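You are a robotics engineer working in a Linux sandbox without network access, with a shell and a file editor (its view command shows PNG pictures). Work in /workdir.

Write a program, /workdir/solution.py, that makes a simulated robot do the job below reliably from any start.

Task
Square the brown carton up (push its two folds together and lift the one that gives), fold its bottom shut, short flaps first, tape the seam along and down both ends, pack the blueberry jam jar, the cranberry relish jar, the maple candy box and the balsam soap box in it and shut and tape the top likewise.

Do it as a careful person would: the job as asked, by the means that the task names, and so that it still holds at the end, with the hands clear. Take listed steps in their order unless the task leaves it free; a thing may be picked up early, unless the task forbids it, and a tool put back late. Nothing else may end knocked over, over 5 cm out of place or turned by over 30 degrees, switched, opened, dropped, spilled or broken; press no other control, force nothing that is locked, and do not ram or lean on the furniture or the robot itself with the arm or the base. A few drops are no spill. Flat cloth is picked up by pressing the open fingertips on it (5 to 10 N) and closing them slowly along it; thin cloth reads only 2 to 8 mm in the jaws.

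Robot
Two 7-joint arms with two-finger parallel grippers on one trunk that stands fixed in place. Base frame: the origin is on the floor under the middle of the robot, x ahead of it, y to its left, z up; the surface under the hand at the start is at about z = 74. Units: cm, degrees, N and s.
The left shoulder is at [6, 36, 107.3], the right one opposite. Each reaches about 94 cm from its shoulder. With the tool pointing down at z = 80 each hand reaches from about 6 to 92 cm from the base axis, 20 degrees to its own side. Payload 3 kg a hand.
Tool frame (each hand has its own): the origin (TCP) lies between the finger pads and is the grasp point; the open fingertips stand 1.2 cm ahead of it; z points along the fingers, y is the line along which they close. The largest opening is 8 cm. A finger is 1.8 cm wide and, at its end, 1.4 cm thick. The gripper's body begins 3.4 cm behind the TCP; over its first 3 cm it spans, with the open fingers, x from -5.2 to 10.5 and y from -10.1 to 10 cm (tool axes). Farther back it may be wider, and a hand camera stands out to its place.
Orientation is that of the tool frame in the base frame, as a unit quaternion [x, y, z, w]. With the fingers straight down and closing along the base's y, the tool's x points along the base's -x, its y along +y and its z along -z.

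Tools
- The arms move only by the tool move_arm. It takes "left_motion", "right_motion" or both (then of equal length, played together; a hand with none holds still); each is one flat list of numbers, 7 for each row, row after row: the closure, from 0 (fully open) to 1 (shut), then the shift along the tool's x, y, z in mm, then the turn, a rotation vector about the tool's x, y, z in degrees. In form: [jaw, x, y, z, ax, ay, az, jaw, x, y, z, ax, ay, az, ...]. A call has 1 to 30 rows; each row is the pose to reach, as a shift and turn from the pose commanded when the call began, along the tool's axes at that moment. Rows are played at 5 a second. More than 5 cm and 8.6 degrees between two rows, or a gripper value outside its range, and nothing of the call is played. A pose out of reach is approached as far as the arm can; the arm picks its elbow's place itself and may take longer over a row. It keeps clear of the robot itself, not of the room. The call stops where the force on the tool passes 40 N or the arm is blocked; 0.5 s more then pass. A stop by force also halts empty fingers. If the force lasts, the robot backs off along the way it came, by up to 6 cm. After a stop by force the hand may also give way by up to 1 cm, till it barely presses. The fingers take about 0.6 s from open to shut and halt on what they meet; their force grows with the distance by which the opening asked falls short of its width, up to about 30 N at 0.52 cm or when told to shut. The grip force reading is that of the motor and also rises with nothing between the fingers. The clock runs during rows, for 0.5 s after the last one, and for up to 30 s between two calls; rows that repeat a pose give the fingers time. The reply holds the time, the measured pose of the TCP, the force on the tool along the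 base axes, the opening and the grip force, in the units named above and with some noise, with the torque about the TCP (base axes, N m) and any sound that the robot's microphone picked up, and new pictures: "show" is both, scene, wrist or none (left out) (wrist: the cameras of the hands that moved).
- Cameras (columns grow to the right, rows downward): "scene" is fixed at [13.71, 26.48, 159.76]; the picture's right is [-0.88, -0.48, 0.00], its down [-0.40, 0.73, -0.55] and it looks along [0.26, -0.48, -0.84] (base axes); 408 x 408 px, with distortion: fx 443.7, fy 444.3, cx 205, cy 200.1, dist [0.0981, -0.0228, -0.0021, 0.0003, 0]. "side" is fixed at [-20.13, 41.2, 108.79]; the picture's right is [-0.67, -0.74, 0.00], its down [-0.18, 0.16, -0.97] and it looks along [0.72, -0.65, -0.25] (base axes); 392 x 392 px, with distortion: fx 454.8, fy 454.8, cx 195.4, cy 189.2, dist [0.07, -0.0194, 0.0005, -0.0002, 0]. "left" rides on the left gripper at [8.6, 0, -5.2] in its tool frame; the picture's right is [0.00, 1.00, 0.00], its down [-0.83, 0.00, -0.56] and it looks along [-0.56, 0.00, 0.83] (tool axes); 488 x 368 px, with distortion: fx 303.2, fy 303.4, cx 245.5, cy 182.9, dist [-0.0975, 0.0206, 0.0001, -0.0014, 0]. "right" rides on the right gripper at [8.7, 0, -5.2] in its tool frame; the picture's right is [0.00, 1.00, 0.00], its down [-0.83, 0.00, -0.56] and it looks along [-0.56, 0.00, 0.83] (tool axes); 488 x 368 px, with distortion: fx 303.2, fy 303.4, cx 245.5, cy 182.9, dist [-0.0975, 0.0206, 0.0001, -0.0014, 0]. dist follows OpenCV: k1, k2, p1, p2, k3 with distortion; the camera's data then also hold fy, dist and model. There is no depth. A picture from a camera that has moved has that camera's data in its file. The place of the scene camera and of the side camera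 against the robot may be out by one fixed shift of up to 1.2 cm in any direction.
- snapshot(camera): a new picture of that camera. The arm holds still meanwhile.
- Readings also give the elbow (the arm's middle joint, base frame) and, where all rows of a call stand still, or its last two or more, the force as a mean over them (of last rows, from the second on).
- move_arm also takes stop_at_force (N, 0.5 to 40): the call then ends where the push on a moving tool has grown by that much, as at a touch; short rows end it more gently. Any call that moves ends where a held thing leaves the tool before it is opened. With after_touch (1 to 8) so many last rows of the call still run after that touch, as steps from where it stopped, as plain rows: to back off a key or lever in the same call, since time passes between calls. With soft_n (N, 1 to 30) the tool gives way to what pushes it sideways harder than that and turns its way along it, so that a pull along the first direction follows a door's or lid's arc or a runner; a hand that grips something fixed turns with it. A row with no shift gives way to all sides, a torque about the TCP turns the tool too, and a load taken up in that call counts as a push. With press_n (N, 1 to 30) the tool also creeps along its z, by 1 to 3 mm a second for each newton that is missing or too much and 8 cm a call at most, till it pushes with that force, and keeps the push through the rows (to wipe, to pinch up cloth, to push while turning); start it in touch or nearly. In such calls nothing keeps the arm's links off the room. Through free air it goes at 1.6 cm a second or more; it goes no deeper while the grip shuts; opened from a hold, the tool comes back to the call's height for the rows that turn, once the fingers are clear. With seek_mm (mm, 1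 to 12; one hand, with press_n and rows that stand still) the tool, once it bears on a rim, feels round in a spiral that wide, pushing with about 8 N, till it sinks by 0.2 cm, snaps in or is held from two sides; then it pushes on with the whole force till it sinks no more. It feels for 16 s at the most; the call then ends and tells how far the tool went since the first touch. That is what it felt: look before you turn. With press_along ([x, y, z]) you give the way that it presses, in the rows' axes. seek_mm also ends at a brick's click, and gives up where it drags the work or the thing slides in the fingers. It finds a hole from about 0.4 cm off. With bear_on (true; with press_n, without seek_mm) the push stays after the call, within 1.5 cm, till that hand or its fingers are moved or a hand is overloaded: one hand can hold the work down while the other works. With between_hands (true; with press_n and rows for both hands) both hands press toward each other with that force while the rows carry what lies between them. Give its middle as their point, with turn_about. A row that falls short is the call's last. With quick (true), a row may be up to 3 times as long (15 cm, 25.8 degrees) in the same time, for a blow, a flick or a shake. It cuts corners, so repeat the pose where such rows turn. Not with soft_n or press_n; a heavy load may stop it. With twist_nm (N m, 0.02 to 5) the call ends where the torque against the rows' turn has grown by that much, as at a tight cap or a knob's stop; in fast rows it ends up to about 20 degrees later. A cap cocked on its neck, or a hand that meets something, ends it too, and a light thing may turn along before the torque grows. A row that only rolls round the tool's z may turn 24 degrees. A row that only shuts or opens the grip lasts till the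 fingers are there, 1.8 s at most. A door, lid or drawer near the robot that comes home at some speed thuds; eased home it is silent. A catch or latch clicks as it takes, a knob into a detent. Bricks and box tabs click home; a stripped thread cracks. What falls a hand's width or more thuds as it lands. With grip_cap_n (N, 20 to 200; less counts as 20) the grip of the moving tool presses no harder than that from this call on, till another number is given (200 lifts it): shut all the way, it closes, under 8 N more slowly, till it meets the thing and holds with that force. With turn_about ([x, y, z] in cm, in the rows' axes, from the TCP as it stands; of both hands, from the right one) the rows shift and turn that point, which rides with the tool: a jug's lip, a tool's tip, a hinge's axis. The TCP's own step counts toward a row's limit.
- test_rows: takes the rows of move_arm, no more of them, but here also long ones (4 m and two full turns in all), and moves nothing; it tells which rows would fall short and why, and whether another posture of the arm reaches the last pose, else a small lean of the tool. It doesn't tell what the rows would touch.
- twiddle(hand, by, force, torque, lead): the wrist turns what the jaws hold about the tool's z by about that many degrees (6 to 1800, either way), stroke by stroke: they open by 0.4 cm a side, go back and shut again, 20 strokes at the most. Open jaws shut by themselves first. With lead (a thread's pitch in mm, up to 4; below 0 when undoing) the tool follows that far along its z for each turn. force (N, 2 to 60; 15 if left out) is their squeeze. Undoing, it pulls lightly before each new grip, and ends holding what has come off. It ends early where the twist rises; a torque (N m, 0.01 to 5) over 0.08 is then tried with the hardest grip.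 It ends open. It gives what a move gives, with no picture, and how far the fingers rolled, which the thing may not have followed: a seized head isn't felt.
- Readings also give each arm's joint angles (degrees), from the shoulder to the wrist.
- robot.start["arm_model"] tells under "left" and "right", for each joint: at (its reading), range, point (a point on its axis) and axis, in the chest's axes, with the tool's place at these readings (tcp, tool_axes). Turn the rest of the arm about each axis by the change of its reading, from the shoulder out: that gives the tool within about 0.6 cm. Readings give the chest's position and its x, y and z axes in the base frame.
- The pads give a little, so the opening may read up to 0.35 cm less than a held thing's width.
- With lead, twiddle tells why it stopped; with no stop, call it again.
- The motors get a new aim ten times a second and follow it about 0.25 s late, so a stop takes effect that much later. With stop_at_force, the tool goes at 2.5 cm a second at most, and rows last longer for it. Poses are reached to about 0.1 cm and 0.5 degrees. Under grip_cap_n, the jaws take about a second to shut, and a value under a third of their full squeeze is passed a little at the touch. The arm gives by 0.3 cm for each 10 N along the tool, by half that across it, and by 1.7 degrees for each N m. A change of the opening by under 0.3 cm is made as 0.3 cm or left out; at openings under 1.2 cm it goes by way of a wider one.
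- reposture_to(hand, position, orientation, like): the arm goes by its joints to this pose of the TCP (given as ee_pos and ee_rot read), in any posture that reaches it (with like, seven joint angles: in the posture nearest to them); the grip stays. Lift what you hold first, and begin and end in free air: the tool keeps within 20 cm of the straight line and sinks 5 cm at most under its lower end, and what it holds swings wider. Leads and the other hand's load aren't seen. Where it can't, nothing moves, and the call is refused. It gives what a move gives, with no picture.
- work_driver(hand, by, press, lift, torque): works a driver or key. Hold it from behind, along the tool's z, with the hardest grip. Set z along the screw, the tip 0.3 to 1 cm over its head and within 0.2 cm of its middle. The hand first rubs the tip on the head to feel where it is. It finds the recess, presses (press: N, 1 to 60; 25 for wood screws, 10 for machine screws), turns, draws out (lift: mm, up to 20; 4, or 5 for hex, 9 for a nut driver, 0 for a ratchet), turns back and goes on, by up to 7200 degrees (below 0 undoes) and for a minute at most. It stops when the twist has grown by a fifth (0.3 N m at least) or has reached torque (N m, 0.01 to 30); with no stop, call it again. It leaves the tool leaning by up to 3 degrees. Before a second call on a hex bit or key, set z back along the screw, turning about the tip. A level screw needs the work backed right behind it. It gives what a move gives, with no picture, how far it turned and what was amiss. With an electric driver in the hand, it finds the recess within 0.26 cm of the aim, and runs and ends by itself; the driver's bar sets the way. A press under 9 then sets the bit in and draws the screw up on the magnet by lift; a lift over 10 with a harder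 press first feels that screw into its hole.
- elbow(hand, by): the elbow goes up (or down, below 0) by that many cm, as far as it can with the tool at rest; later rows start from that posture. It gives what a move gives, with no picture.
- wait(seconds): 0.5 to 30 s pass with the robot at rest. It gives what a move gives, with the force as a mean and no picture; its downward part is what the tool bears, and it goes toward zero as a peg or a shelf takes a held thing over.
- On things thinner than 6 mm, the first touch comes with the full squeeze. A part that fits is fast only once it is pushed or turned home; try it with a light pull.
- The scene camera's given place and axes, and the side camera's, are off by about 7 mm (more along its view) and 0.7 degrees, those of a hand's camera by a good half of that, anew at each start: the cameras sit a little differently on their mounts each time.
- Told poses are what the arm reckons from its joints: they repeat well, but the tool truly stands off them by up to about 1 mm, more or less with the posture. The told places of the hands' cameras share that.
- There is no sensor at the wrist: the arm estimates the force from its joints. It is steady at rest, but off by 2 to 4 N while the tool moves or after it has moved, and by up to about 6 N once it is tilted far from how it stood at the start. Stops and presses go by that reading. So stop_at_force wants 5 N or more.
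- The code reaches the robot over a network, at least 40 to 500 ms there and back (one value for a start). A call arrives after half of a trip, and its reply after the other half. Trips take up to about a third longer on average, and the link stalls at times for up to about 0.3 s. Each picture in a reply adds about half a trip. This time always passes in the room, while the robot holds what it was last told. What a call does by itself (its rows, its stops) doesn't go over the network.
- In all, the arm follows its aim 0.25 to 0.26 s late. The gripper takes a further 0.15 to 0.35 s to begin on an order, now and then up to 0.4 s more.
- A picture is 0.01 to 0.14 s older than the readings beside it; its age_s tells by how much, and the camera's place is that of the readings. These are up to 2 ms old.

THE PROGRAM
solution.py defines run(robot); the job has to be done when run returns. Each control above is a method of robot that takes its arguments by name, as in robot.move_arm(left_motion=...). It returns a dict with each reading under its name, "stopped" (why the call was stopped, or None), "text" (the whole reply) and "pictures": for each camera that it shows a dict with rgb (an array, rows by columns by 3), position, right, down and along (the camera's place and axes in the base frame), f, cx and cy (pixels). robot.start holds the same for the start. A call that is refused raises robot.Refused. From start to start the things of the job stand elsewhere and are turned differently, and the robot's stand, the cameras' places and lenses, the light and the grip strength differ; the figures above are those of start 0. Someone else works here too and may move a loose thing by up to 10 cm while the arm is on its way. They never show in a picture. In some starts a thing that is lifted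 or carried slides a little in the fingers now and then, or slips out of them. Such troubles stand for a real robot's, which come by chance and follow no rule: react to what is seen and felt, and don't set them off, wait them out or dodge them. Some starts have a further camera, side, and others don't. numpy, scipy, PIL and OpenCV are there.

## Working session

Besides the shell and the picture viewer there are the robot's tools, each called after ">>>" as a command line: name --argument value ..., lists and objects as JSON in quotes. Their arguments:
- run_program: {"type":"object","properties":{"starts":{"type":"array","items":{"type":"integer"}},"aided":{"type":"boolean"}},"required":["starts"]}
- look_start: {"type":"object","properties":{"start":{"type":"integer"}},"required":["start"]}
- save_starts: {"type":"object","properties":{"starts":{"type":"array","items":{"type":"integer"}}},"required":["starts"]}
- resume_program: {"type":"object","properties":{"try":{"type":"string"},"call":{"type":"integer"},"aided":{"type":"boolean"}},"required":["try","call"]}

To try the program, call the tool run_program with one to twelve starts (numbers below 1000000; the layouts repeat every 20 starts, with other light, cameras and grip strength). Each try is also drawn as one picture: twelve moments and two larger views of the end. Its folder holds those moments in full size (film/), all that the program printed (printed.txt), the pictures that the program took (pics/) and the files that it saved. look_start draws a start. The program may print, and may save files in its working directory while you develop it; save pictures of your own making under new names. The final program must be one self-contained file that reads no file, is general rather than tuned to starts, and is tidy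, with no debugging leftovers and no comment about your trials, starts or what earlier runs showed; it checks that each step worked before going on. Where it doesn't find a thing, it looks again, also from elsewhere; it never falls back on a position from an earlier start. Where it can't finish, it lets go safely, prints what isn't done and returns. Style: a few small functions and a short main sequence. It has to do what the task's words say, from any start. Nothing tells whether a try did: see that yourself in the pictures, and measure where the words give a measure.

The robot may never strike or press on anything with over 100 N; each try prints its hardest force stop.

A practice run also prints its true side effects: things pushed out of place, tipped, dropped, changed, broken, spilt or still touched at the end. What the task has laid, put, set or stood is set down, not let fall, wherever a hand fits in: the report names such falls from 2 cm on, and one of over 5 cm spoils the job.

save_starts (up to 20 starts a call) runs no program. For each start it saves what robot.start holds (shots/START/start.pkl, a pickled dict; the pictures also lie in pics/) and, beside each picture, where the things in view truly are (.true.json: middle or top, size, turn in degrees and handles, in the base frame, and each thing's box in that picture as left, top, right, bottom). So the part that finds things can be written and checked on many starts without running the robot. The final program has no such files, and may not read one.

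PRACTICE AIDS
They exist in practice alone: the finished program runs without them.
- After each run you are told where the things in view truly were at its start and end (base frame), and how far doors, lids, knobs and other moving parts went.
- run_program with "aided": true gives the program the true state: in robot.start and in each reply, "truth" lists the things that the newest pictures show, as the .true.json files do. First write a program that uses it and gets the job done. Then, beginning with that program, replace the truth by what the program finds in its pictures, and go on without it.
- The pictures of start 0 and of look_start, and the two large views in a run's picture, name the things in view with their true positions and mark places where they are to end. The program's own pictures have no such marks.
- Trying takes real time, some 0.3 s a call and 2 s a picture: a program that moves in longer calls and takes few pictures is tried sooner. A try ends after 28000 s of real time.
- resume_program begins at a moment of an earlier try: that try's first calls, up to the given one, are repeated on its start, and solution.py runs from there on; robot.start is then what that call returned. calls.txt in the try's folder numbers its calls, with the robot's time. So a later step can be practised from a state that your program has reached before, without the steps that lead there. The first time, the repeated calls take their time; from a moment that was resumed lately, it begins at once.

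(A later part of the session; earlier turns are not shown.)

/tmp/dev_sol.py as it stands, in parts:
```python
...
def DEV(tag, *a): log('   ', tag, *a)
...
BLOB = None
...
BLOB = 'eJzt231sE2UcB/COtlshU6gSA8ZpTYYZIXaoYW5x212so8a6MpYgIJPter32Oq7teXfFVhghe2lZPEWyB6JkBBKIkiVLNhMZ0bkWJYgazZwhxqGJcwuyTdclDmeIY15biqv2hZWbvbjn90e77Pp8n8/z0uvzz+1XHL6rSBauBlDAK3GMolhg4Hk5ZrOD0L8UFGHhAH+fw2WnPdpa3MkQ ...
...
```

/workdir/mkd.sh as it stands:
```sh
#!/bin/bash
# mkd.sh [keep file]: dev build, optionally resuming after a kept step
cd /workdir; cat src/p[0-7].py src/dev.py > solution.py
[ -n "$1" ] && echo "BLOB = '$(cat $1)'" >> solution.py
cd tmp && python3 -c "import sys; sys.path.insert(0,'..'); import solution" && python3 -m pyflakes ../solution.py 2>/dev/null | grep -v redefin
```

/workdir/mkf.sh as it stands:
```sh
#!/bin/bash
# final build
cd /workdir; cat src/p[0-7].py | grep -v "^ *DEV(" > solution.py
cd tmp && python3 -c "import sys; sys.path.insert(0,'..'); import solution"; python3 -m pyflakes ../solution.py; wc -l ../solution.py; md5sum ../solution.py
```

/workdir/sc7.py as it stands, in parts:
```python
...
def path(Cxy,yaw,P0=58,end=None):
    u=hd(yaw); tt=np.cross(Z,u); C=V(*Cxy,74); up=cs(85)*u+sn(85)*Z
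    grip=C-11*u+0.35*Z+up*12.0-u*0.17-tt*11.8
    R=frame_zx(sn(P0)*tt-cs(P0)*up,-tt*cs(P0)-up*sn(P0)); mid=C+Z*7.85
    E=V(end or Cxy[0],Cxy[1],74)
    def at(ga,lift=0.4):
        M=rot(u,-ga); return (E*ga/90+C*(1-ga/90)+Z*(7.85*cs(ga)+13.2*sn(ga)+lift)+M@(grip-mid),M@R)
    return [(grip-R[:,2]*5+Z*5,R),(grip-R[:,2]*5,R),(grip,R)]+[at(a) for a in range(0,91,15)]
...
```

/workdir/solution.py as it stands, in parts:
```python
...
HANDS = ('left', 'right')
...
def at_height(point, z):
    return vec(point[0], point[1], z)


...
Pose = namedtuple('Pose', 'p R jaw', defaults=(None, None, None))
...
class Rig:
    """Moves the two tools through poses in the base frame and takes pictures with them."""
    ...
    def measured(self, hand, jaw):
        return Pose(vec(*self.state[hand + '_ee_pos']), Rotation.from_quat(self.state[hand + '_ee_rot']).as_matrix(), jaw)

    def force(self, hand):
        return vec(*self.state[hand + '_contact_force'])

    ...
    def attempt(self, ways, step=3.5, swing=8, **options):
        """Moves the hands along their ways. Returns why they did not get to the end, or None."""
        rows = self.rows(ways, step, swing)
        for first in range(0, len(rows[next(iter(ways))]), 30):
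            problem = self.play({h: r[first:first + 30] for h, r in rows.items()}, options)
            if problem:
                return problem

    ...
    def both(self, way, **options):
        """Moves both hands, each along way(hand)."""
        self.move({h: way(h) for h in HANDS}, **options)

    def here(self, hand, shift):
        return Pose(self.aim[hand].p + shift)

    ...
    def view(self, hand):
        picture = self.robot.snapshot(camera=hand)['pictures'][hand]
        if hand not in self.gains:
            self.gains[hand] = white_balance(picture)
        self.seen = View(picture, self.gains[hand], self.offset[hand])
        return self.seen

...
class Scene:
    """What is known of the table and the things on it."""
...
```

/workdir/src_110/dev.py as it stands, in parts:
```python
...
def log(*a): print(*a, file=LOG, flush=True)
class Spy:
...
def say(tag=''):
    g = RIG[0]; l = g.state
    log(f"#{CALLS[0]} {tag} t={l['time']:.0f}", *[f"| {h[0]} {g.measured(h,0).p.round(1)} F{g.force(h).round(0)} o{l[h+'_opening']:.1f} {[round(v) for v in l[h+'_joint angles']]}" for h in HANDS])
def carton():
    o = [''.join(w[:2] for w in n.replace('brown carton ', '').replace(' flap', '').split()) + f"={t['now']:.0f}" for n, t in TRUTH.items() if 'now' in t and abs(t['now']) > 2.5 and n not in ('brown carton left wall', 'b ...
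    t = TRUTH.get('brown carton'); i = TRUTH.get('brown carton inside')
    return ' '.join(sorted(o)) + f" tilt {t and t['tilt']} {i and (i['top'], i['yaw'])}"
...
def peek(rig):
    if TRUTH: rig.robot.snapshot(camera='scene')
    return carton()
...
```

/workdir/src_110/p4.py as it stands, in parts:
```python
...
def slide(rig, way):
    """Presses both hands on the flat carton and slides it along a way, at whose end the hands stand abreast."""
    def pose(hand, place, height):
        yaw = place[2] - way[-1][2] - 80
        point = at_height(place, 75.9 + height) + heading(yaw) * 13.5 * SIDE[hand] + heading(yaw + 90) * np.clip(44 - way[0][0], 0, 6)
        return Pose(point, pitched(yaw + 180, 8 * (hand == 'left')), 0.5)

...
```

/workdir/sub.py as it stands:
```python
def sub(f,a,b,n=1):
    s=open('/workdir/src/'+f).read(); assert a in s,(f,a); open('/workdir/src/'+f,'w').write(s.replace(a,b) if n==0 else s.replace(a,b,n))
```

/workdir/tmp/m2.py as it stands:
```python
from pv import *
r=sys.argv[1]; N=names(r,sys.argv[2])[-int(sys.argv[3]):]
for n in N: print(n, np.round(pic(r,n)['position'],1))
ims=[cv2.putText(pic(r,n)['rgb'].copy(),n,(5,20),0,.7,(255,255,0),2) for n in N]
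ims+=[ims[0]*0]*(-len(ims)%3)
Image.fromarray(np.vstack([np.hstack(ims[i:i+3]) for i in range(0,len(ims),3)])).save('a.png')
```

```bash
cd /workdir; cat src/p4.py; tail -22 runs/110_start743/calls.txt; cd tmp; python3 m2.py 110_start743 right 3
```

```text
# ---------------------------------------------------------------- setting the carton up

LYING = Shape(oblong(22.7, 26.3, 89.6), 'warm', 'not warm')     # squared, on its side
STANDING = Shape(oblong(22.7, 15.7, 100.2), 'warm', 'not warm')     # on end, all flaps straight


def sheet_route(scene):
    """Places through which the flat carton slides to where it is squared, short of what stands behind it."""
    goal = vec(max(46, scene.edge + 13), -24, -96, 0)
    behind = ~scene.free & (CELLS[..., 0] > max(scene.carton[0], scene.edge + 25))
    route = []
    for k in np.linspace(0, 1, 13)[1:]:
        place = scene.carton + (goal - scene.carton) * vec(k, k ** 0.7, k ** 1.5, 0)
        while (cells_under(place, -19.5, 19.5, 14) & behind).any() and place[0] > scene.edge + 8:
            place[0] -= 0.5
        route.append(place)
    return route


def clear_room(rig, scene, route):
    """Puts aside what the carton or the hands would run into."""
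    zone = np.any([cells_under(place, -19, 19, 13.5) for place in route], 0)
    again(put_aside, rig, scene, GUN, zone | cells_under(route[-1], 0, 26, 6) | work_zone(scene.work))
    zone |= cells_under(route[-1], -34, 0, 6) | cells_under(route[-1], -26, 0, 13)
    zone |= cells_under(scene.work, -21, 21, 24) | cells_under(scene.work, -29, 0, 16)
    for name in sorted(scene.others(GUN), key=lambda n: -scene.places[n][1]):
        again(put_aside, rig, scene, name, zone)


def view_sheet(rig, scene):
    rig.rest('left')
    for _ in range(3):
        place = find_sheet([from_above(rig, at_height(scene.carton, 118) - X * 2)], scene.carton, vec(12, 12, 35, 0))
        if place is None:
            rig.rest('right')
            place = find_sheet(survey(rig), *ANYWHERE)
            rig.rest('left')
        if place is None:
            break
        moved, scene.carton = norm((place - scene.carton)[:2]), place
        if moved < 3:
            return
    raise Trouble('the flat carton is not in sight')


def calibrate_depth(rig, sheet):
    """Finds how far the right camera is out along its view, from the size at which it has just seen the flat carton."""
    def score(nearer):
        shape = SHEET._replace(outline=SHEET.outline + (0, 0, nearer, 0, 0))
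        return fit([rig.seen], shape, sheet, vec(1.5, 1.5, 3, 0), slack=0.45, coarse=1)[1]

    rig.offset['right'][2] = max(np.linspace(-1.5, 1.5, 11), key=score)


def slide(rig, way):
    """Presses both hands on the flat carton and slides it along a way, at whose end the hands stand abreast."""
    def pose(hand, place, height):
        yaw = place[2] - way[-1][2] - 80
        point = at_height(place, 75.9 + height) + heading(yaw) * 13.5 * SIDE[hand] + heading(yaw + 90) * np.clip(44 - way[0][0], 0, 6)
        return Pose(point, pitched(yaw + 180, 8 * (hand == 'left')), 0.5)

    rig.rest(*HANDS)
    rig.both(lambda h: [pose(h, way[0], 14), pose(h, way[0], 1.5)])
    rig.both(lambda h: [pose(h, way[0], -0.45)] * 2, step=0.6)
    rig.both(lambda h: [pose(h, place, -0.45) for place in way], step=1.2, swing=4)
    rig.both(lambda h: [pose(h, way[-1], 2), pose(h, way[-1], 16)])


def bring_sheet(rig, scene):
    """Brings the flat carton to where it is squared."""
    route = sheet_route(scene)
    for _ in range(6):
        rig.rest('right')
        for name in scene.others(GUN):
            scene.inspect(rig, name)
        clear_room(rig, scene, route)
        view_sheet(rig, scene)
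        route = sheet_route(scene)
        if (abs(scene.carton - route[-1]) < vec(1.5, 1.5, 5, 1)).all():
            return
        clear_room(rig, scene, route)
        way = [scene.carton] + [place for place in route if abs(place[2] - scene.carton[2]) < 36]
        slide(rig, way)
        scene.carton = way[-1]
    raise Trouble('the flat carton does not slide into place')


def left_fold_pose(sheet, angle, squeeze, lean):
    """The left fingertips against the lower fold, while the wall there stands at angle."""
    R = turn(sheet.t, -lean) @ pitched(sheet.place[2] + 180)
    height = 1.8 * sin(lean) - 0.1      # of the fingers' edge over the hinge
    if height > 0.35 * cos(angle):
        s = (height * cos(angle) - 0.35) / sin(angle)
    else:
        s = min(0, (0.35 * cos(angle) - height) * sin(lean) / cos(lean) - 0.35 * sin(angle))
    return Pose(sheet.at(-18.5 + squeeze + s, 0, height + 0.35) - R @ vec(-0.9, 0, 1.2), R, 0.15)


def right_fold_pose(sheet, angle, squeeze, press=0):
    """The right fingertips in the notch of the fold that rises, while its wall stands at angle."""
    R = turn(sheet.t, 6) @ pitched(sheet.place[2] + 180)
    z = 0.35 + 15 * sin(angle) + max(0, -0.35 * cos(angle)) - press
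    return Pose(sheet.at(3.5 + 15 * cos(angle) - squeeze, 0, z) - R @ vec(0.9, 0, 1.2), R, 0.15)


def open_sheet(rig, sheet):
    """Pushes the two folds together, lifts the one that gives, and bends it past square since it springs back."""
    def follow(steps, step):
        rig.move({'left': [left_fold_pose(sheet, angle, squeeze, lean) for angle, squeeze, lean, _ in steps],
                  'right': [right_fold_pose(sheet, angle, squeeze, press) for angle, squeeze, _, press in steps]}, step=step)

    rig.move({'left': [raised(left_fold_pose(sheet, 2, -1, 3), 12)], 'right': [raised(right_fold_pose(sheet, 2, -1), 12)]})
    follow([(2, -1, 3, 0)], 2)
    follow([(2, 1, 3, 0)] * 3, 0.5)
    follow([(10, 0.9, 3, 0), (15, 0.6, 3, 0), (20, 0.4, 3, 0), (20, 0.4, 3, 0)], 0.6)
    follow([(30, 0.3, 3, 0), (40, 0.2, 8, 0.05), (50, 0.15, 17, 0.1), (60, 0.15, 24, 0.1), (70, 0.1, 30, 0.15),
            (80, 0.1, 30, 0.2), (88, 0.1, 30, 0.5), (90, 0, 30, 0.8)], 0.8)
    rig.go('left', rig.here('left', Z * 2 - sheet.u * 1.5), rig.here('left', Z * 14 - sheet.u * 5), step=1.5)
    rig.go('right', *[right_fold_pose(sheet, angle, 0, min(0.8, 2.6 - angle / 60)) for angle in range(90, 136, 5)], step=0.9)
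    rig.wait(8)
    rig.go('right', *[right_fold_pose(sheet, angle, 0, 0.1) for angle in range(130, 84, -5)], step=0.9)
    rig.go('right', rig.here('right', Z + sheet.u * 2), rig.here('right', Z * 8 + sheet.u * 6), step=1.5)


def share_on_table(scene, view, points):
    """The share of these points that is seen against the table, and not against the floor or what stands behind."""
    rays = points.reshape(-1, 3) - view.eye
    hits = view.eye + rays * (TABLE - view.eye[2]) / rays[:, 2:]
    return ndimage.map_coordinates(scene.free, (hits - CELLS[0, 0]).T[:2], order=0).mean()


def locate(rig, scene, shape, guess, shear=0, good=0.6):
    """The carton's place, seen from straight above it, or None if it has not this shape."""
    z = min(shape.outline[0, 2] + 36, 131)
    for shift in (vec(-4.5, 0, 0), vec(-5, 4, 0), vec(0, -3, 2)):
        view = from_above(rig, at_height(guess, z) + shift)
        place, score = fit([view], shape, guess, vec(12, 12, 30, shear))
        if score > good * max(0.6, share_on_table(scene, view, placed(shape.outline, place))):
            if norm((place - guess)[:2]) < 4:
                return place
            guess = place


def square_up(rig, scene):
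    """Opens the flat carton into a tube, which lies on its side."""
    for attempt in range(3):
        bring_sheet(rig, scene)
        if attempt == 0:
            calibrate_depth(rig, scene.carton)
        sheet = Frame(scene.carton, TABLE)
        try:
            open_sheet(rig, sheet)
        except Trouble as why:
            print('squaring is tried again:', why)
            rig.both(lambda h: [rig.here(h, Z + sheet.u * SIDE[h] * 2), rig.here(h, Z * 16 + sheet.u * SIDE[h] * 5)])
        rig.rest('left')
        place = locate(rig, scene, LYING, vec(*sheet.at(-6.2, 0)[:2], scene.carton[2], 0), good=0.55)
        still_flat = fit([rig.seen], SHEET, scene.carton, vec(3, 3, 10, 0))[1] > 0.56
        if place is not None and not still_flat:
            scene.carton = place
            return
    raise Trouble('the carton does not open')


def tip_up(rig, box, end):
    """Takes the lying carton by a short bottom flap and tips it up to stand at end."""
    middle = box.at(-0.3, 0, 7.85)
    grip = Pose(box.at(-11.5, -11.8, 12.3), pitched(box.place[2] + 90, 60), 0.65)
    before = grip._replace(p=grip.p - grip.R[:, 2] * 5)

    def tipped(angle, lift):
        spin = turn(box.u, -angle)
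        centre = at_height(middle[:2] + (end - middle[:2]) * angle / 90, TABLE + 7.85 * cos(angle) + 13.2 * sin(angle) + lift)
        return Pose(centre + spin @ (grip.p - middle), spin @ grip.R)

    rig.rest('right')
    rig.swing('left', raised(before, 10), (25, 17, 54, 135, -88, 72, -45))
    rig.go('left', before)
    rig.go('left', grip, step=1)
    rig.jaws(['left'], 1)
    if rig.opening('left') > 0.15:
        rig.attempt({'left': [tipped(angle, 0.4) for angle in range(0, 91, 10)] + [tipped(90, 0)]}, step=1.5, swing=5)
    rig.jaws(['left'], 0.7)
    p, R, _ = rig.aim['left']
    rig.attempt({'left': [Pose(p + Z * 8, turn(box.u, 30) @ R) if p[2] > 96 else Pose(p - R[:, 2] * 5)]}, step=2)
    rig.rest('left')


def stand_up(rig, scene):
    """Stands the carton bottom up."""
    for _ in range(3):
        lying = scene.carton
        end = vec(max(scene.work[0], scene.edge + 12), lying[1])
        tip_up(rig, Frame(lying, TABLE), end)
        scene.carton = locate(rig, scene, STANDING, vec(*end, lying[2] + 8, -16), shear=25)
        if scene.carton is not None:
            return
        scene.carton = locate(rig, scene, LYING, lying, good=0.55)
        if scene.carton is None:
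            break
    raise Trouble('the carton does not stand on end')


def pinch_pose(place, hand, z, jaw=None):
    """A hand over the middle of a short flap of the standing carton."""
    across = heading(place[2] + place[3])
    return Pose(Frame(place, z).at(11 * SIDE[hand], 0) + across * 0.17 * SIDE[hand], pitched(place[2] + place[3] - 90), jaw)


def true_up(rig, scene):
    """Carries the standing carton by its short flaps to the work place and makes its corners square."""
    goal = scene.work
    for _ in range(4):
        place = scene.carton
        rig.both(lambda h: [pinch_pose(place, h, 109, 0.55), pinch_pose(place, h, 103)])
        if not rig.attempt({h: [pinch_pose(place, h, 98.3)] for h in HANDS}, step=1, stop_at_force=12):
            rig.jaws(HANDS, 1)
            beyond = goal - vec(0, 0, 0, np.clip(place[3] * 0.5 + np.sign(place[3]) * 5, -14, 14))
            way = [place + (beyond - place) * k for k in np.linspace(0, 1, 6)] + [beyond, goal]
            rig.attempt({h: [pinch_pose(p, h, 98.8) for p in way] + [pinch_pose(goal, h, 98.3)] for h in HANDS}, step=1.5, swing=5)
            rig.jaws(HANDS, 0.55)
        between = (rig.aim['left'].p + rig.aim['right'].p) / 2
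        rig.both(lambda h: [rig.here(h, Z * 6)])
        rig.rest('left')
        scene.carton = locate(rig, scene, STANDING, vec(*between[:2], goal[2], 0), shear=25)
        if scene.carton is None:
            break
        if (abs(scene.carton - goal) < vec(1.5, 2, 5, 3)).all():
            return
    raise Trouble('the carton does not stand square')
42 86.2 s move_arm
43 86.7 s snapshot
44 90.8 s move_arm
45 94.3 s move_arm
46 96.0 s move_arm
47 97.6 s move_arm
48 100.9 s move_arm
49 103.5 s move_arm
50 106.1 s move_arm
51 108.7 s move_arm
52 110.3 s move_arm
53 114.4 s reposture_to
54 117.0 s move_arm
55 117.5 s snapshot
56 119.1 s move_arm
57 121.3 s reposture_to
58 125.6 s move_arm
59 127.3 s move_arm
60 130.2 s move_arm
61 132.2 s move_arm
62 134.5 s reposture_to
63 138.1 s reposture_to
014_right [ 42.2 -59.4 105.2]
016_right [ 42.5 -59.4 105.1]
073_right [ 34.6 -26.6 118.2]
```

View /workdir/runs/110_start743/film.png

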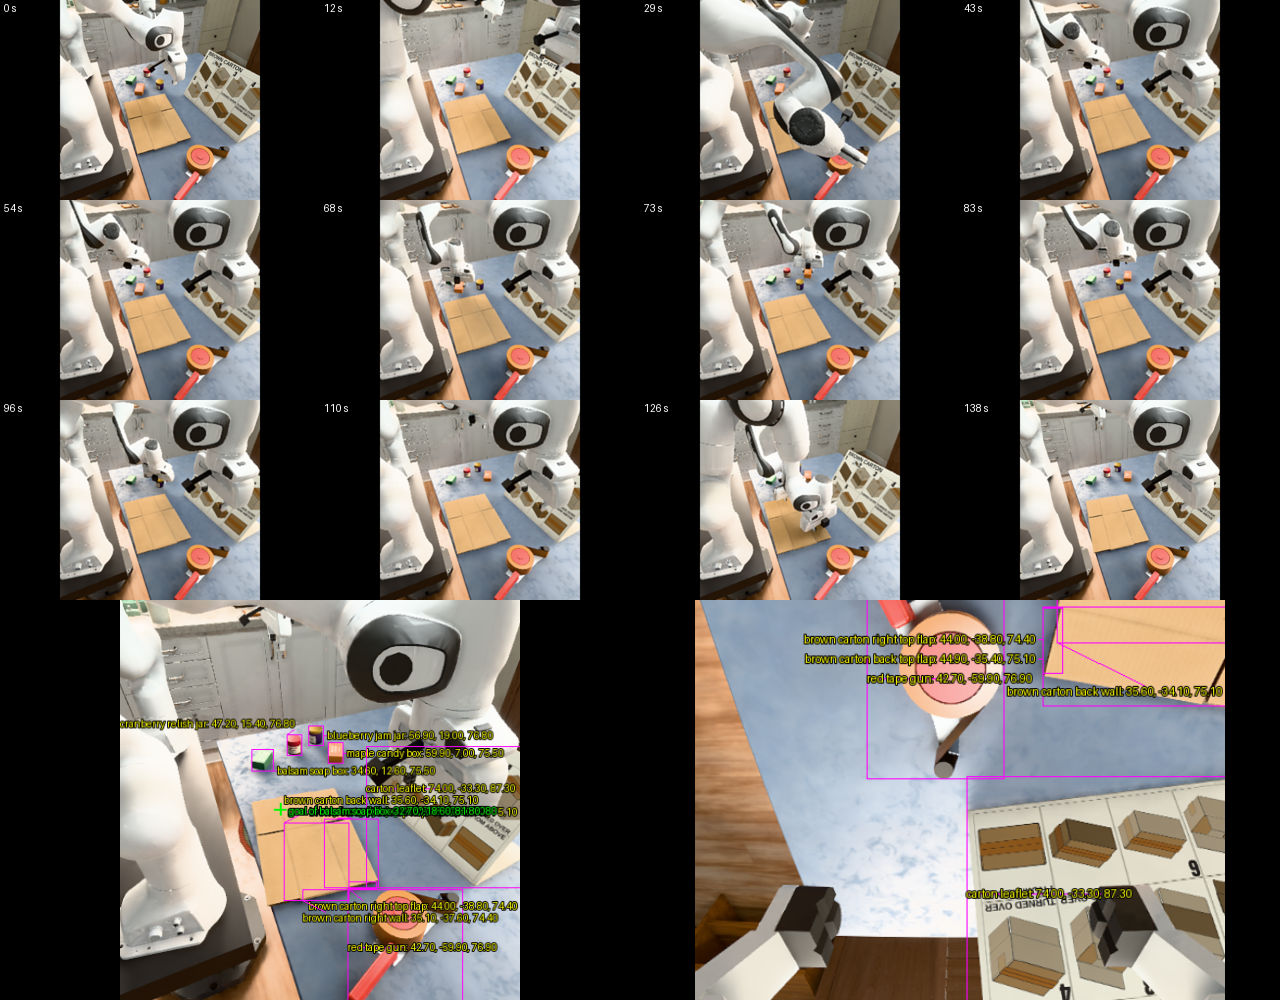

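```bash
cd /workdir; cat > src/t24.py <<'E'

def run(robot):
    rig, scene = Rig(Spy(robot)), Scene(); RIG.append(rig); SC.append(scene)
    for h in HANDS: rig.aim[h] = rig.aim[h]._replace(jaw=0.5)
    say('start')
    for z in (76.9, 76.6, 76.4, 76.2, 76.0, 75.85, 75.7, 75.55, 75.45):
        p = rig.attempt({h: [Pose(at_height(rig.aim[h].p, z))] * 3 for h in HANDS}, step=0.3)
        print(z, *[f"{h[0]} z{rig.measured(h, 0).p[2]:.2f} F{rig.force(h).round(1)}" for h in HANDS], p and p[:80])
        if p: break
    say('end'); rig.view('right'); rig.view('left'); log(peek(rig))
E
./mkd.sh; cat src/t24.py >> solution.py
```

```text
(no output)
```

>>> resume_program --try "110_start743" --call 58 --aided true

```text
start 743: the program ran to its end; ended at 144 s after 12 calls; force stops 0; side effects: gift carton left is still touched; gift carton left top is still touched; gift carton back top is still touched; picture: runs/111_start743/film.png
truly, at the start (base frame, cm): brown carton middle [37.0, -19.2, 74.2], turned -93.0 degrees; blueberry jam jar middle [50.2, -1.8, 76.8], turned -100.0 degrees; brown carton inside top [32.0, -19.0, 81.8], turned -93.0 degrees; cranberry relish jar middle [47.2, 15.4, 76.8], turned -37.0 degrees; maple candy box middle [37.0, 0.2, 75.5], turned 63.0 degrees; balsam soap box middle [34.6, 12.6, 75.5], turned -129.0 degrees; brown carton back top flap middle [45.6, -34.7, 75.1], turned to 0.0 degrees (shut 90.0, open 0.0); brown carton front top flap middle [46.3, -19.7, 74.2], turned to 0.0 degrees (shut 90.0, open 0.0); brown carton left top flap middle [46.1, -16.2, 74.8], turned to 0.0 degrees (shut 90.0, open 0.0); brown carton back wall middle [36.2, -34.2, 75.1], turned to 178.0 degrees (shut 90.0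, open 0.0); brown carton right top flap middle [45.0, -38.2, 74.4], turned to -0.0 degrees (shut 90.0, open 0.0); brown carton left wall middle [37.1, -15.7, 74.8], turned to 2.0 degrees (shut 90.0, open 0.0); brown carton right wall middle [36.0, -37.7, 74.4], turned to 2.0 degrees (shut 90.0, open 0.0); brown carton back bottom flap middle [26.8, -33.7, 75.1], turned to 0.0 degrees (shut 90.0, open 0.0); brown carton front bottom flap middle [27.6, -18.8, 74.2], turned to 0.0 degrees (shut 90.0, open 0.0); brown carton left bottom flap middle [28.2, -15.3, 74.8], turned to 0.0 degrees (shut 90.0, open 0.0)
truly, at the end (base frame, cm): brown carton middle [37.0, -19.3, 74.2], turned -93.0 degrees; blueberry jam jar middle [56.9, 19.0, 76.8], turned -100.0 degrees; brown carton inside top [32.0, -19.0, 81.8], turned -93.0 degrees; cranberry relish jar middle [47.2, 15.4, 76.8], turned -37.0 degrees; maple candy box middle [59.9, 7.0, 75.5], turned 63.0 degrees; balsam soap box middle [34.6, 12.6, 75.5], turned -129.0 degrees; brown carton right top flap middle [45.1, -38.2, 74.4], turned to -0.1 degrees (shut 90.0, open 0.0); brown carton back top flap middle [45.6, -34.7, 75.1], turned to 0.6 degrees (shut 90.0, open 0.0); brown carton left wall middle [37.2, -15.8, 74.8], turned to 2.0 degrees (shut 90.0, open 0.0); brown carton left top flap middle [46.1, -16.2, 74.8], turned to 0.0 degrees (shut 90.0, open 0.0); brown carton right wall middle [36.1, -37.8, 74.4], turned to 2.0 degrees (shut 90.0, open 0.0); brown carton back wall middle [36.3, -34.3, 75.1], turned to 178.0 degrees (shut 90.0, open 0.0); brown carton front top flap middle [46.4, -19.7, 74.2], turned to 0.0 degrees (shut 90.0, open 0.0); brown carton left bottom flap middle [28.2, -15.3, 74.8],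 turned to 0.0 degrees (shut 90.0, open 0.0); brown carton front bottom flap middle [27.6, -18.8, 74.2], turned to 0.0 degrees (shut 90.0, open 0.0); brown carton right bottom flap middle [27.1, -37.3, 74.4], turned to -0.0 degrees (shut 90.0, open 0.0)
truly, parts that move: brown carton back top flap turns from 90 (shut) to 0 (open) degrees: 0 at the start, 0 to 0.6 on the way, 0.6 at the end; brown carton front top flap turns from 90 (shut) to 0 (open) degrees: 0 at the start, 0 to 0 on the way, 0 at the end; brown carton left top flap turns from 90 (shut) to 0 (open) degrees: 0 at the start, 0 to 0 on the way, 0 at the end; brown carton back wall turns from 90 (shut) to 0 (open) degrees: 178 at the start, 178 to 178 on the way, 178 at the end; brown carton right top flap turns from 90 (shut) to 0 (open) degrees: -0 at the start, -0.1 to -0 on the way, -0.1 at the end; brown carton left wall turns from 90 (shut) to 0 (open) degrees: 2 at the start, 2 to 2 on the way, 2 at the end; brown carton right wall turns from 90 (shut) to 0 (open) degrees: 2 at the start, 2 to 2 on the way, 2 at the end; brown carton back bottom flap turns from 90 (shut) to 0 (open) degrees: 0 at the start, 0 to 0 on the way, 0 at the end
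76.9 l z76.82 F[ 1.4 -0.9 -1.3] r z76.91 F[ 0.1  0.9 -0.1] None
76.6 l z76.56 F[ 1.2 -0.9 -0.1] r z76.70 F[-0.3  1.1 -0.3] None
76.4 l z76.34 F[ 1.4 -0.1 -0.1] r z76.49 F[-0.6  1.   1. ] None
76.2 l z76.23 F[ 1.3 -0.4  2.6] r z76.47 F[-1.2  0.8  5.5] None
76.0 l z76.20 F[0.4 1.2 7.2] r z76.46 F[-2.7  0.4 11.3] None
75.85 l z76.20 F[-0.1  2.2 10.1] r z76.45 F[-3.5  0.2 14.2] None
75.7 l z76.18 F[-1.3  4.2 14.5] r z76.45 F[-2.7 -0.8 18.8] None
75.55 l z76.18 F[-1.8  5.1 17. ] r z76.43 F[-3.3 -1.2 21.4] None
75.45 l z76.18 F[-2.4  6.  19.3] r z76.43 F[-3.9 -1.2 24.1] None
```

```bash
cd /workdir; cat > src/t24.py <<'E'

def run(robot):
    print('\n'.join(l for l in robot.start['text'].split('\n') if not l.startswith(('chest','pictures')) and 'elbow' not in l and 'gripper_force' not in l))
E
./mkd.sh; cat src/t24.py >> solution.py; cat runs/111_start743/log.txt | cut -c1-250
```

```text
#0 start t=126 | l [ 39.3 -12.1  77.4] F[-1. -1.  1.] o4.0 [44, 38, 12, 112, -16, 40, -10] | r [ 45.5 -38.4  77.3] F[-1.  0.  0.] o4.0 [-2, 18, -1, 155, 0, 8, 74]
#9 end t=141 | l [ 39.3 -12.1  76.2] F[-2.  6. 19.] o4.0 [44, 39, 11, 111, -16, 39, -10] | r [ 45.5 -38.5  76.4] F[-4. -1. 24.] o4.0 [-2, 20, -1, 154, 0, 7, 74]
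bawa=178 tilt 0 ([32.0, -19.0, 81.8], -93.0)
```

>>> resume_program --try "110_start743" --call 59

```text
start 743: the program ran to its end; ended at 128 s after 0 calls; force stops 1, the hardest at 42 N; side effects: gift carton back top is still touched; picture: runs/112_start743/film.png
truly, at the start (base frame, cm): brown carton middle [37.0, -19.2, 74.2], turned -93.0 degrees; blueberry jam jar middle [50.2, -1.8, 76.8], turned -100.0 degrees; brown carton inside top [32.0, -19.0, 81.8], turned -93.0 degrees; cranberry relish jar middle [47.2, 15.4, 76.8], turned -37.0 degrees; maple candy box middle [37.0, 0.2, 75.5], turned 63.0 degrees; balsam soap box middle [34.6, 12.6, 75.5], turned -129.0 degrees; brown carton back top flap middle [45.6, -34.7, 75.1], turned to 0.0 degrees (shut 90.0, open 0.0); brown carton front top flap middle [46.3, -19.7, 74.2], turned to 0.0 degrees (shut 90.0, open 0.0); brown carton left top flap middle [46.1, -16.2, 74.8], turned to 0.0 degrees (shut 90.0, open 0.0); brown carton back wall middle [36.2, -34.2, 75.1], turned to 178.0 degrees (shut 90.0, open 0.0); brown carton right top flap middle [45.0, -38.2, 74.4], turned to -0.0 degrees (shut 90.0, open 0.0); brown carton left wall middle [37.1, -15.7, 74.8], turned to 2.0 degrees (shut 90.0, open 0.0); brown carton right wall middle [36.0, -37.7, 74.4], turned to 2.0 degrees (shut 90.0, open 0.0); brown carton back bottom flap middle [26.8, -33.7, 75.1], turned to 0.0 degrees (shut 90.0, open 0.0); brown carton front bottom flap middle [27.6, -18.8, 74.2], turned to 0.0 degrees (shut 90.0, open 0.0); brown carton left bottom flap middle [28.2, -15.3, 74.8], turned to 0.0 degrees (shut 90.0, open 0.0)
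truly, at the end (base frame, cm): brown carton middle [36.9, -19.3, 74.3], turned -93.0 degrees; blueberry jam jar middle [56.9, 19.0, 76.8], turned -100.0 degrees; brown carton inside top [32.0, -19.1, 82.0], turned -93.0 degrees; cranberry relish jar middle [47.2, 15.4, 76.8], turned -37.0 degrees; maple candy box middle [59.9, 7.0, 75.5], turned 63.0 degrees; balsam soap box middle [34.6, 12.6, 75.5], turned -129.0 degrees; brown carton right top flap middle [45.0, -38.2, 74.4], turned to -0.1 degrees (shut 90.0, open 0.0); brown carton back top flap middle [45.6, -34.7, 75.0], turned to 0.5 degrees (shut 90.0, open 0.0); brown carton left wall middle [37.1, -15.8, 75.0], turned to 2.0 degrees (shut 90.0, open 0.0); brown carton left top flap middle [46.1, -16.2, 75.0], turned to 0.0 degrees (shut 90.0, open 0.0); brown carton right wall middle [36.0, -37.8, 74.4], turned to 2.0 degrees (shut 90.0, open 0.0); brown carton back wall middle [36.2, -34.2, 75.0], turned to 178.0 degrees (shut 90.0, open 0.0); brown carton front top flap middle [46.3, -19.7, 74.3], turned to 0.0 degrees (shut 90.0, open 0.0); brown carton left bottom flap middle [28.1, -15.3, 75.0], turned to 0.0 degrees (shut 90.0, open 0.0); brown carton front bottom flap middle [27.6, -18.8, 74.3], turned to 0.0 degrees (shut 90.0, open 0.0); brown carton right bottom flap middle [27.1, -37.3, 74.4], turned to -0.0 degrees (shut 90.0, open 0.0)
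truly, parts that move: brown carton back top flap turns from 90 (shut) to 0 (open) degrees: 0 at the start, 0 to 0.5 on the way, 0.5 at the end; brown carton front top flap turns from 90 (shut) to 0 (open) degrees: 0 at the start, 0 to 0 on the way, 0 at the end; brown carton left top flap turns from 90 (shut) to 0 (open) degrees: 0 at the start, 0 to 0 on the way, 0 at the end; brown carton back wall turns from 90 (shut) to 0 (open) degrees: 178 at the start, 178 to 178 on the way, 178 at the end; brown carton right top flap turns from 90 (shut) to 0 (open) degrees: -0 at the start, -0.1 to -0 on the way, -0.1 at the end; brown carton left wall turns from 90 (shut) to 0 (open) degrees: 2 at the start, 2 to 2 on the way, 2 at the end; brown carton right wall turns from 90 (shut) to 0 (open) degrees: 2 at the start, 2 to 2 on the way, 2 at the end; brown carton back bottom flap turns from 90 (shut) to 0 (open) degrees: 0 at the start, 0 to 0 on the way, 0 at the end
time: 127.3
left_ee_pos: [39.27, -12.08, 76.45]
left_ee_rot: [0.617, 0.783, 0.042, -0.057]
left_contact_force: [0.6, -0.4, -1.4]
left_wrist_torque: [-0.03, 0.12, -0.1]
left_opening: 3.99
left_joint angles: [44.5, 38.8, 11.2, 111.2, -15.9, 39.2, -9.6]
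right_ee_pos: [45.48, -38.49, 76.38]
right_ee_rot: [0.622, 0.783, -0.003, 0.001]
right_contact_force: [0.9, 1.0, 0.3]
right_wrist_torque: [-0.05, -0.07, 0.17]
right_opening: 3.97
right_joint angles: [-2.2, 19.4, -1.2, 154.2, 0.0, 6.5, 73.6]
left joints allow a turn about the tool's z of: [220.0, -170.0]
right joints allow a turn about the tool's z of: [90.0, -330.0]
stops so far: 1, the hardest at 42 N
stopped in row 4 (right hand): the force on the tool passed its limit at 42 N (the readings are from after the stop); the commanded pose is now the measured one
```

```bash
cd /workdir; cat > tmp/ed.py <<'E'
import sys; sys.path.insert(0,'/workdir')
from sub import sub
sub('p4.py',"""    rig.both(lambda h: [pose(h, way[0], -0.45)] * 2, step=0.6)
    rig.both(lambda h: [pose(h, place, -0.45) for place in way], step=1.2, swing=4)
    rig.both(lambda h: [pose(h, way[-1], 2), pose(h, way[-1], 16)])
""","""    problem = (rig.attempt({h: [pose(h, way[0], -0.45)] * 2 for h in HANDS}, step=0.2)
               or rig.attempt({h: [pose(h, place, -0.45) for place in way] for h in HANDS}, step=1.2, swing=4))
    rig.both(lambda h: [rig.here(h, Z * 2.5), rig.here(h, Z * 16.5)])
    return way[0 if problem else -1]
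""")
sub('p4.py','''    """Presses both hands on the flat carton and slides it along a way, at whose end the hands stand abreast."""''',
'''    """Slides the flat carton under both hands along a way, at whose end they stand abreast. Returns where to look for it."""''')
sub('p4.py',"""        way = [scene.carton] + [place for place in route if abs(place[2] - scene.carton[2]) < 36]
        slide(rig, way)
        scene.carton = way[-1]
""","""        scene.carton = slide(rig, [scene.carton] + [place for place in route if abs(place[2] - scene.carton[2]) < 36])
""")
E
python3 tmp/ed.py
cat > src/t24.py <<'E'

def run(robot):
    rig, scene = Rig(Spy(robot)), Scene(); RIG.append(rig); SC.append(scene)
    for h in HANDS: rig.aim[h] = rig.aim[h]._replace(jaw=0.5)
    for step in (0.2, 0.2, 0.3, 0.4):
        p = rig.attempt({h: [Pose(at_height(rig.aim[h].p, 75.45))] * 2 for h in HANDS}, step=step)
        print(step, *[f"{h[0]} z{rig.measured(h, 0).p[2]:.2f} F{rig.force(h).round(1)}" for h in HANDS], p and p[:80])
        rig.attempt({h: [Pose(at_height(rig.aim[h].p, 77.4))] for h in HANDS}, step=1)
E
./mkd.sh; cat src/t24.py >> solution.py
```

```text
(no output)
```

>>> resume_program --try "110_start743" --call 58

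```text
start 743: the program ran to its end; ended at 143 s after 8 calls; force stops 0; side effects: none; picture: runs/113_start743/film.png
truly, at the start (base frame, cm): brown carton middle [37.0, -19.2, 74.2], turned -93.0 degrees; blueberry jam jar middle [50.2, -1.8, 76.8], turned -100.0 degrees; brown carton inside top [32.0, -19.0, 81.8], turned -93.0 degrees; cranberry relish jar middle [47.2, 15.4, 76.8], turned -37.0 degrees; maple candy box middle [37.0, 0.2, 75.5], turned 63.0 degrees; balsam soap box middle [34.6, 12.6, 75.5], turned -129.0 degrees; brown carton back top flap middle [45.6, -34.7, 75.1], turned to 0.0 degrees (shut 90.0, open 0.0); brown carton front top flap middle [46.3, -19.7, 74.2], turned to 0.0 degrees (shut 90.0, open 0.0); brown carton left top flap middle [46.1, -16.2, 74.8], turned to 0.0 degrees (shut 90.0, open 0.0); brown carton back wall middle [36.2, -34.2, 75.1], turned to 178.0 degrees (shut 90.0, open 0.0); brown carton right top flap middle [45.0, -38.2, 74.4], turned to -0.0 degrees (shut 90.0, open 0.0); brown carton left wall middle [37.1, -15.7, 74.8], turned to 2.0 degrees (shut 90.0, open 0.0); brown carton right wall middle [36.0, -37.7, 74.4], turned to 2.0 degrees (shut 90.0, open 0.0); brown carton back bottom flap middle [26.8, -33.7, 75.1], turned to 0.0 degrees (shut 90.0, open 0.0); brown carton front bottom flap middle [27.6, -18.8, 74.2], turned to 0.0 degrees (shut 90.0, open 0.0); brown carton left bottom flap middle [28.2, -15.3, 74.8], turned to 0.0 degrees (shut 90.0, open 0.0)
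truly, at the end (base frame, cm): brown carton middle [36.9, -19.3, 74.2], turned -92.0 degrees; blueberry jam jar middle [56.9, 19.0, 76.8], turned -100.0 degrees; brown carton inside top [32.0, -19.1, 81.8], turned -92.0 degrees; cranberry relish jar middle [47.2, 15.4, 76.8], turned -37.0 degrees; maple candy box middle [59.9, 7.0, 75.5], turned 63.0 degrees; balsam soap box middle [34.6, 12.6, 75.5], turned -129.0 degrees; brown carton right top flap middle [45.1, -38.2, 74.4], turned to -0.1 degrees (shut 90.0, open 0.0); brown carton back top flap middle [45.7, -34.7, 75.1], turned to 0.5 degrees (shut 90.0, open 0.0); brown carton left wall middle [37.1, -15.8, 74.8], turned to 2.0 degrees (shut 90.0, open 0.0); brown carton left top flap middle [46.1, -16.2, 74.8], turned to 0.0 degrees (shut 90.0, open 0.0); brown carton right wall middle [36.2, -37.8, 74.4], turned to 2.0 degrees (shut 90.0, open 0.0); brown carton back wall middle [36.3, -34.3, 75.1], turned to 178.0 degrees (shut 90.0, open 0.0); brown carton front top flap middle [46.3, -19.7, 74.2], turned to 0.0 degrees (shut 90.0, open 0.0); brown carton left bottom flap middle [28.1, -15.4, 74.8], turned to 0.0 degrees (shut 90.0, open 0.0); brown carton front bottom flap middle [27.6, -18.9, 74.2], turned to 0.0 degrees (shut 90.0, open 0.0); brown carton right bottom flap middle [27.2, -37.4, 74.4], turned to -0.0 degrees (shut 90.0, open 0.0)
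truly, parts that move: brown carton back top flap turns from 90 (shut) to 0 (open) degrees: 0 at the start, 0 to 0.6 on the way, 0.5 at the end; brown carton front top flap turns from 90 (shut) to 0 (open) degrees: 0 at the start, 0 to 0 on the way, 0 at the end; brown carton left top flap turns from 90 (shut) to 0 (open) degrees: 0 at the start, 0 to 0 on the way, 0 at the end; brown carton back wall turns from 90 (shut) to 0 (open) degrees: 178 at the start, 178 to 178 on the way, 178 at the end; brown carton right top flap turns from 90 (shut) to 0 (open) degrees: -0 at the start, -0.1 to -0 on the way, -0.1 at the end; brown carton left wall turns from 90 (shut) to 0 (open) degrees: 2 at the start, 2 to 2 on the way, 2 at the end; brown carton right wall turns from 90 (shut) to 0 (open) degrees: 2 at the start, 2 to 2 on the way, 2 at the end; brown carton back bottom flap turns from 90 (shut) to 0 (open) degrees: 0 at the start, 0 to 0 on the way, 0 at the end
0.2 l z76.19 F[-3.2  7.2 17.5] r z76.43 F[-6.6  0.  27.4] None
0.2 l z76.16 F[-3.9  6.4 17.5] r z76.43 F[-5.  -0.4 27.9] None
0.3 l z76.19 F[-4.   5.4 18.6] r z76.44 F[-5.5 -0.8 28.3] None
0.4 l z76.18 F[-0.9  6.2 17.8] r z76.43 F[-5.5 -0.1 28.9] None
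```

```bash
cd /workdir; ./mkf.sh 2>/dev/null; cd tmp; python3 g4.py $(ls ../runs | grep ^110_); tail -45 ../runs/108_start723/calls.txt | tr '\n' ';'
```

```text
1485 ../solution.py
75b753ff27e645f4b6ed807b49c2cd1b  ../solution.py
227 510.9 s move_arm;228 513.1 s move_arm;229 515.3 s move_arm;230 517.0 s move_arm;231 519.2 s reposture_to;232 521.4 s move_arm;233 521.5 s snapshot;234 522.6 s move_arm;235 524.3 s reposture_to;236 528.5 s move_arm;237 528.6 s snapshot;238 530.8 s move_arm;239 530.9 s snapshot;240 534.4 s move_arm;241 537.4 s move_arm;242 538.7 s move_arm;243 542.3 s move_arm;244 543.9 s wait;245 546.3 s move_arm;246 548.3 s move_arm;247 550.4 s reposture_to;248 552.6 s move_arm;249 552.7 s snapshot;250 553.9 s move_arm;251 555.7 s reposture_to;252 559.1 s move_arm;253 559.2 s snapshot;254 560.4 s move_arm;255 560.5 s snapshot;256 561.8 s move_arm;257 561.9 s snapshot;258 564.0 s move_arm;259 564.1 s snapshot;260 566.1 s move_arm;261 566.2 s snapshot;262 567.6 s move_arm;263 567.7 s snapshot;264 569.7 s move_arm;265 569.8 s snapshot;266 572.5 s move_arm;267 572.6 s snapshot;268 575.8 s move_arm;269 576.6 s move_arm;270 579.1 s reposture_to;271 580.3 s reposture_to;
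```

View /workdir/tmp/a.png

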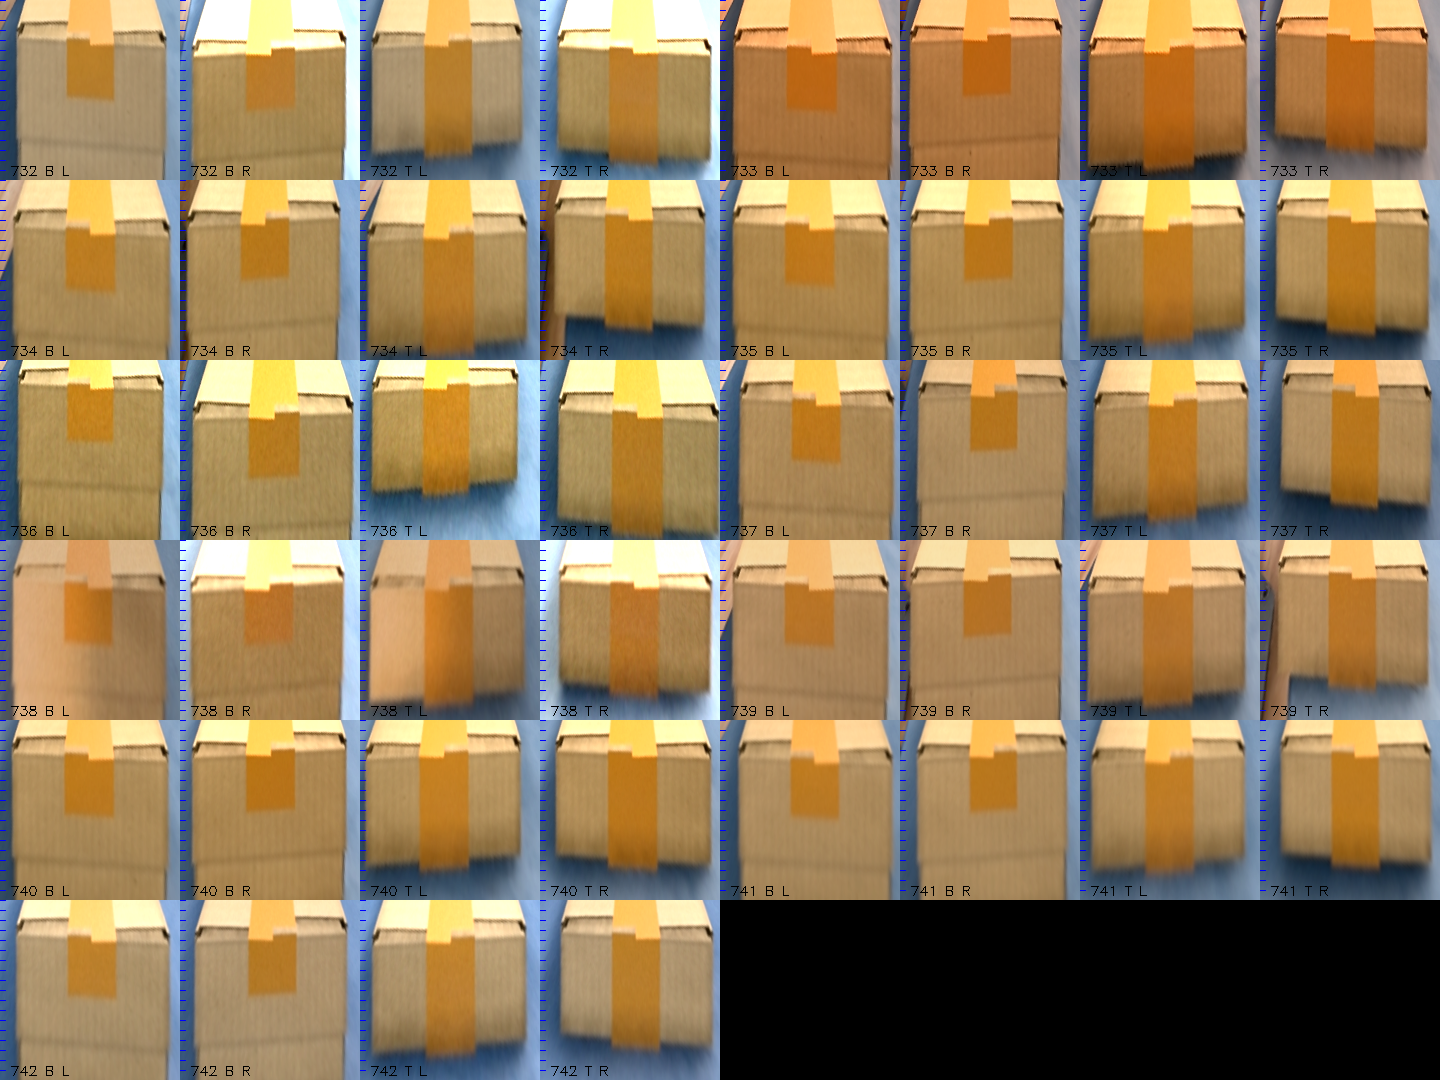

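```bash
cd /workdir; md5sum solution.py; grep -c "DEV(\|BLOB" solution.py; mkdir src_114; cp src/p?.py src_114
```

```text
75b753ff27e645f4b6ed807b49c2cd1b  solution.py
0
```

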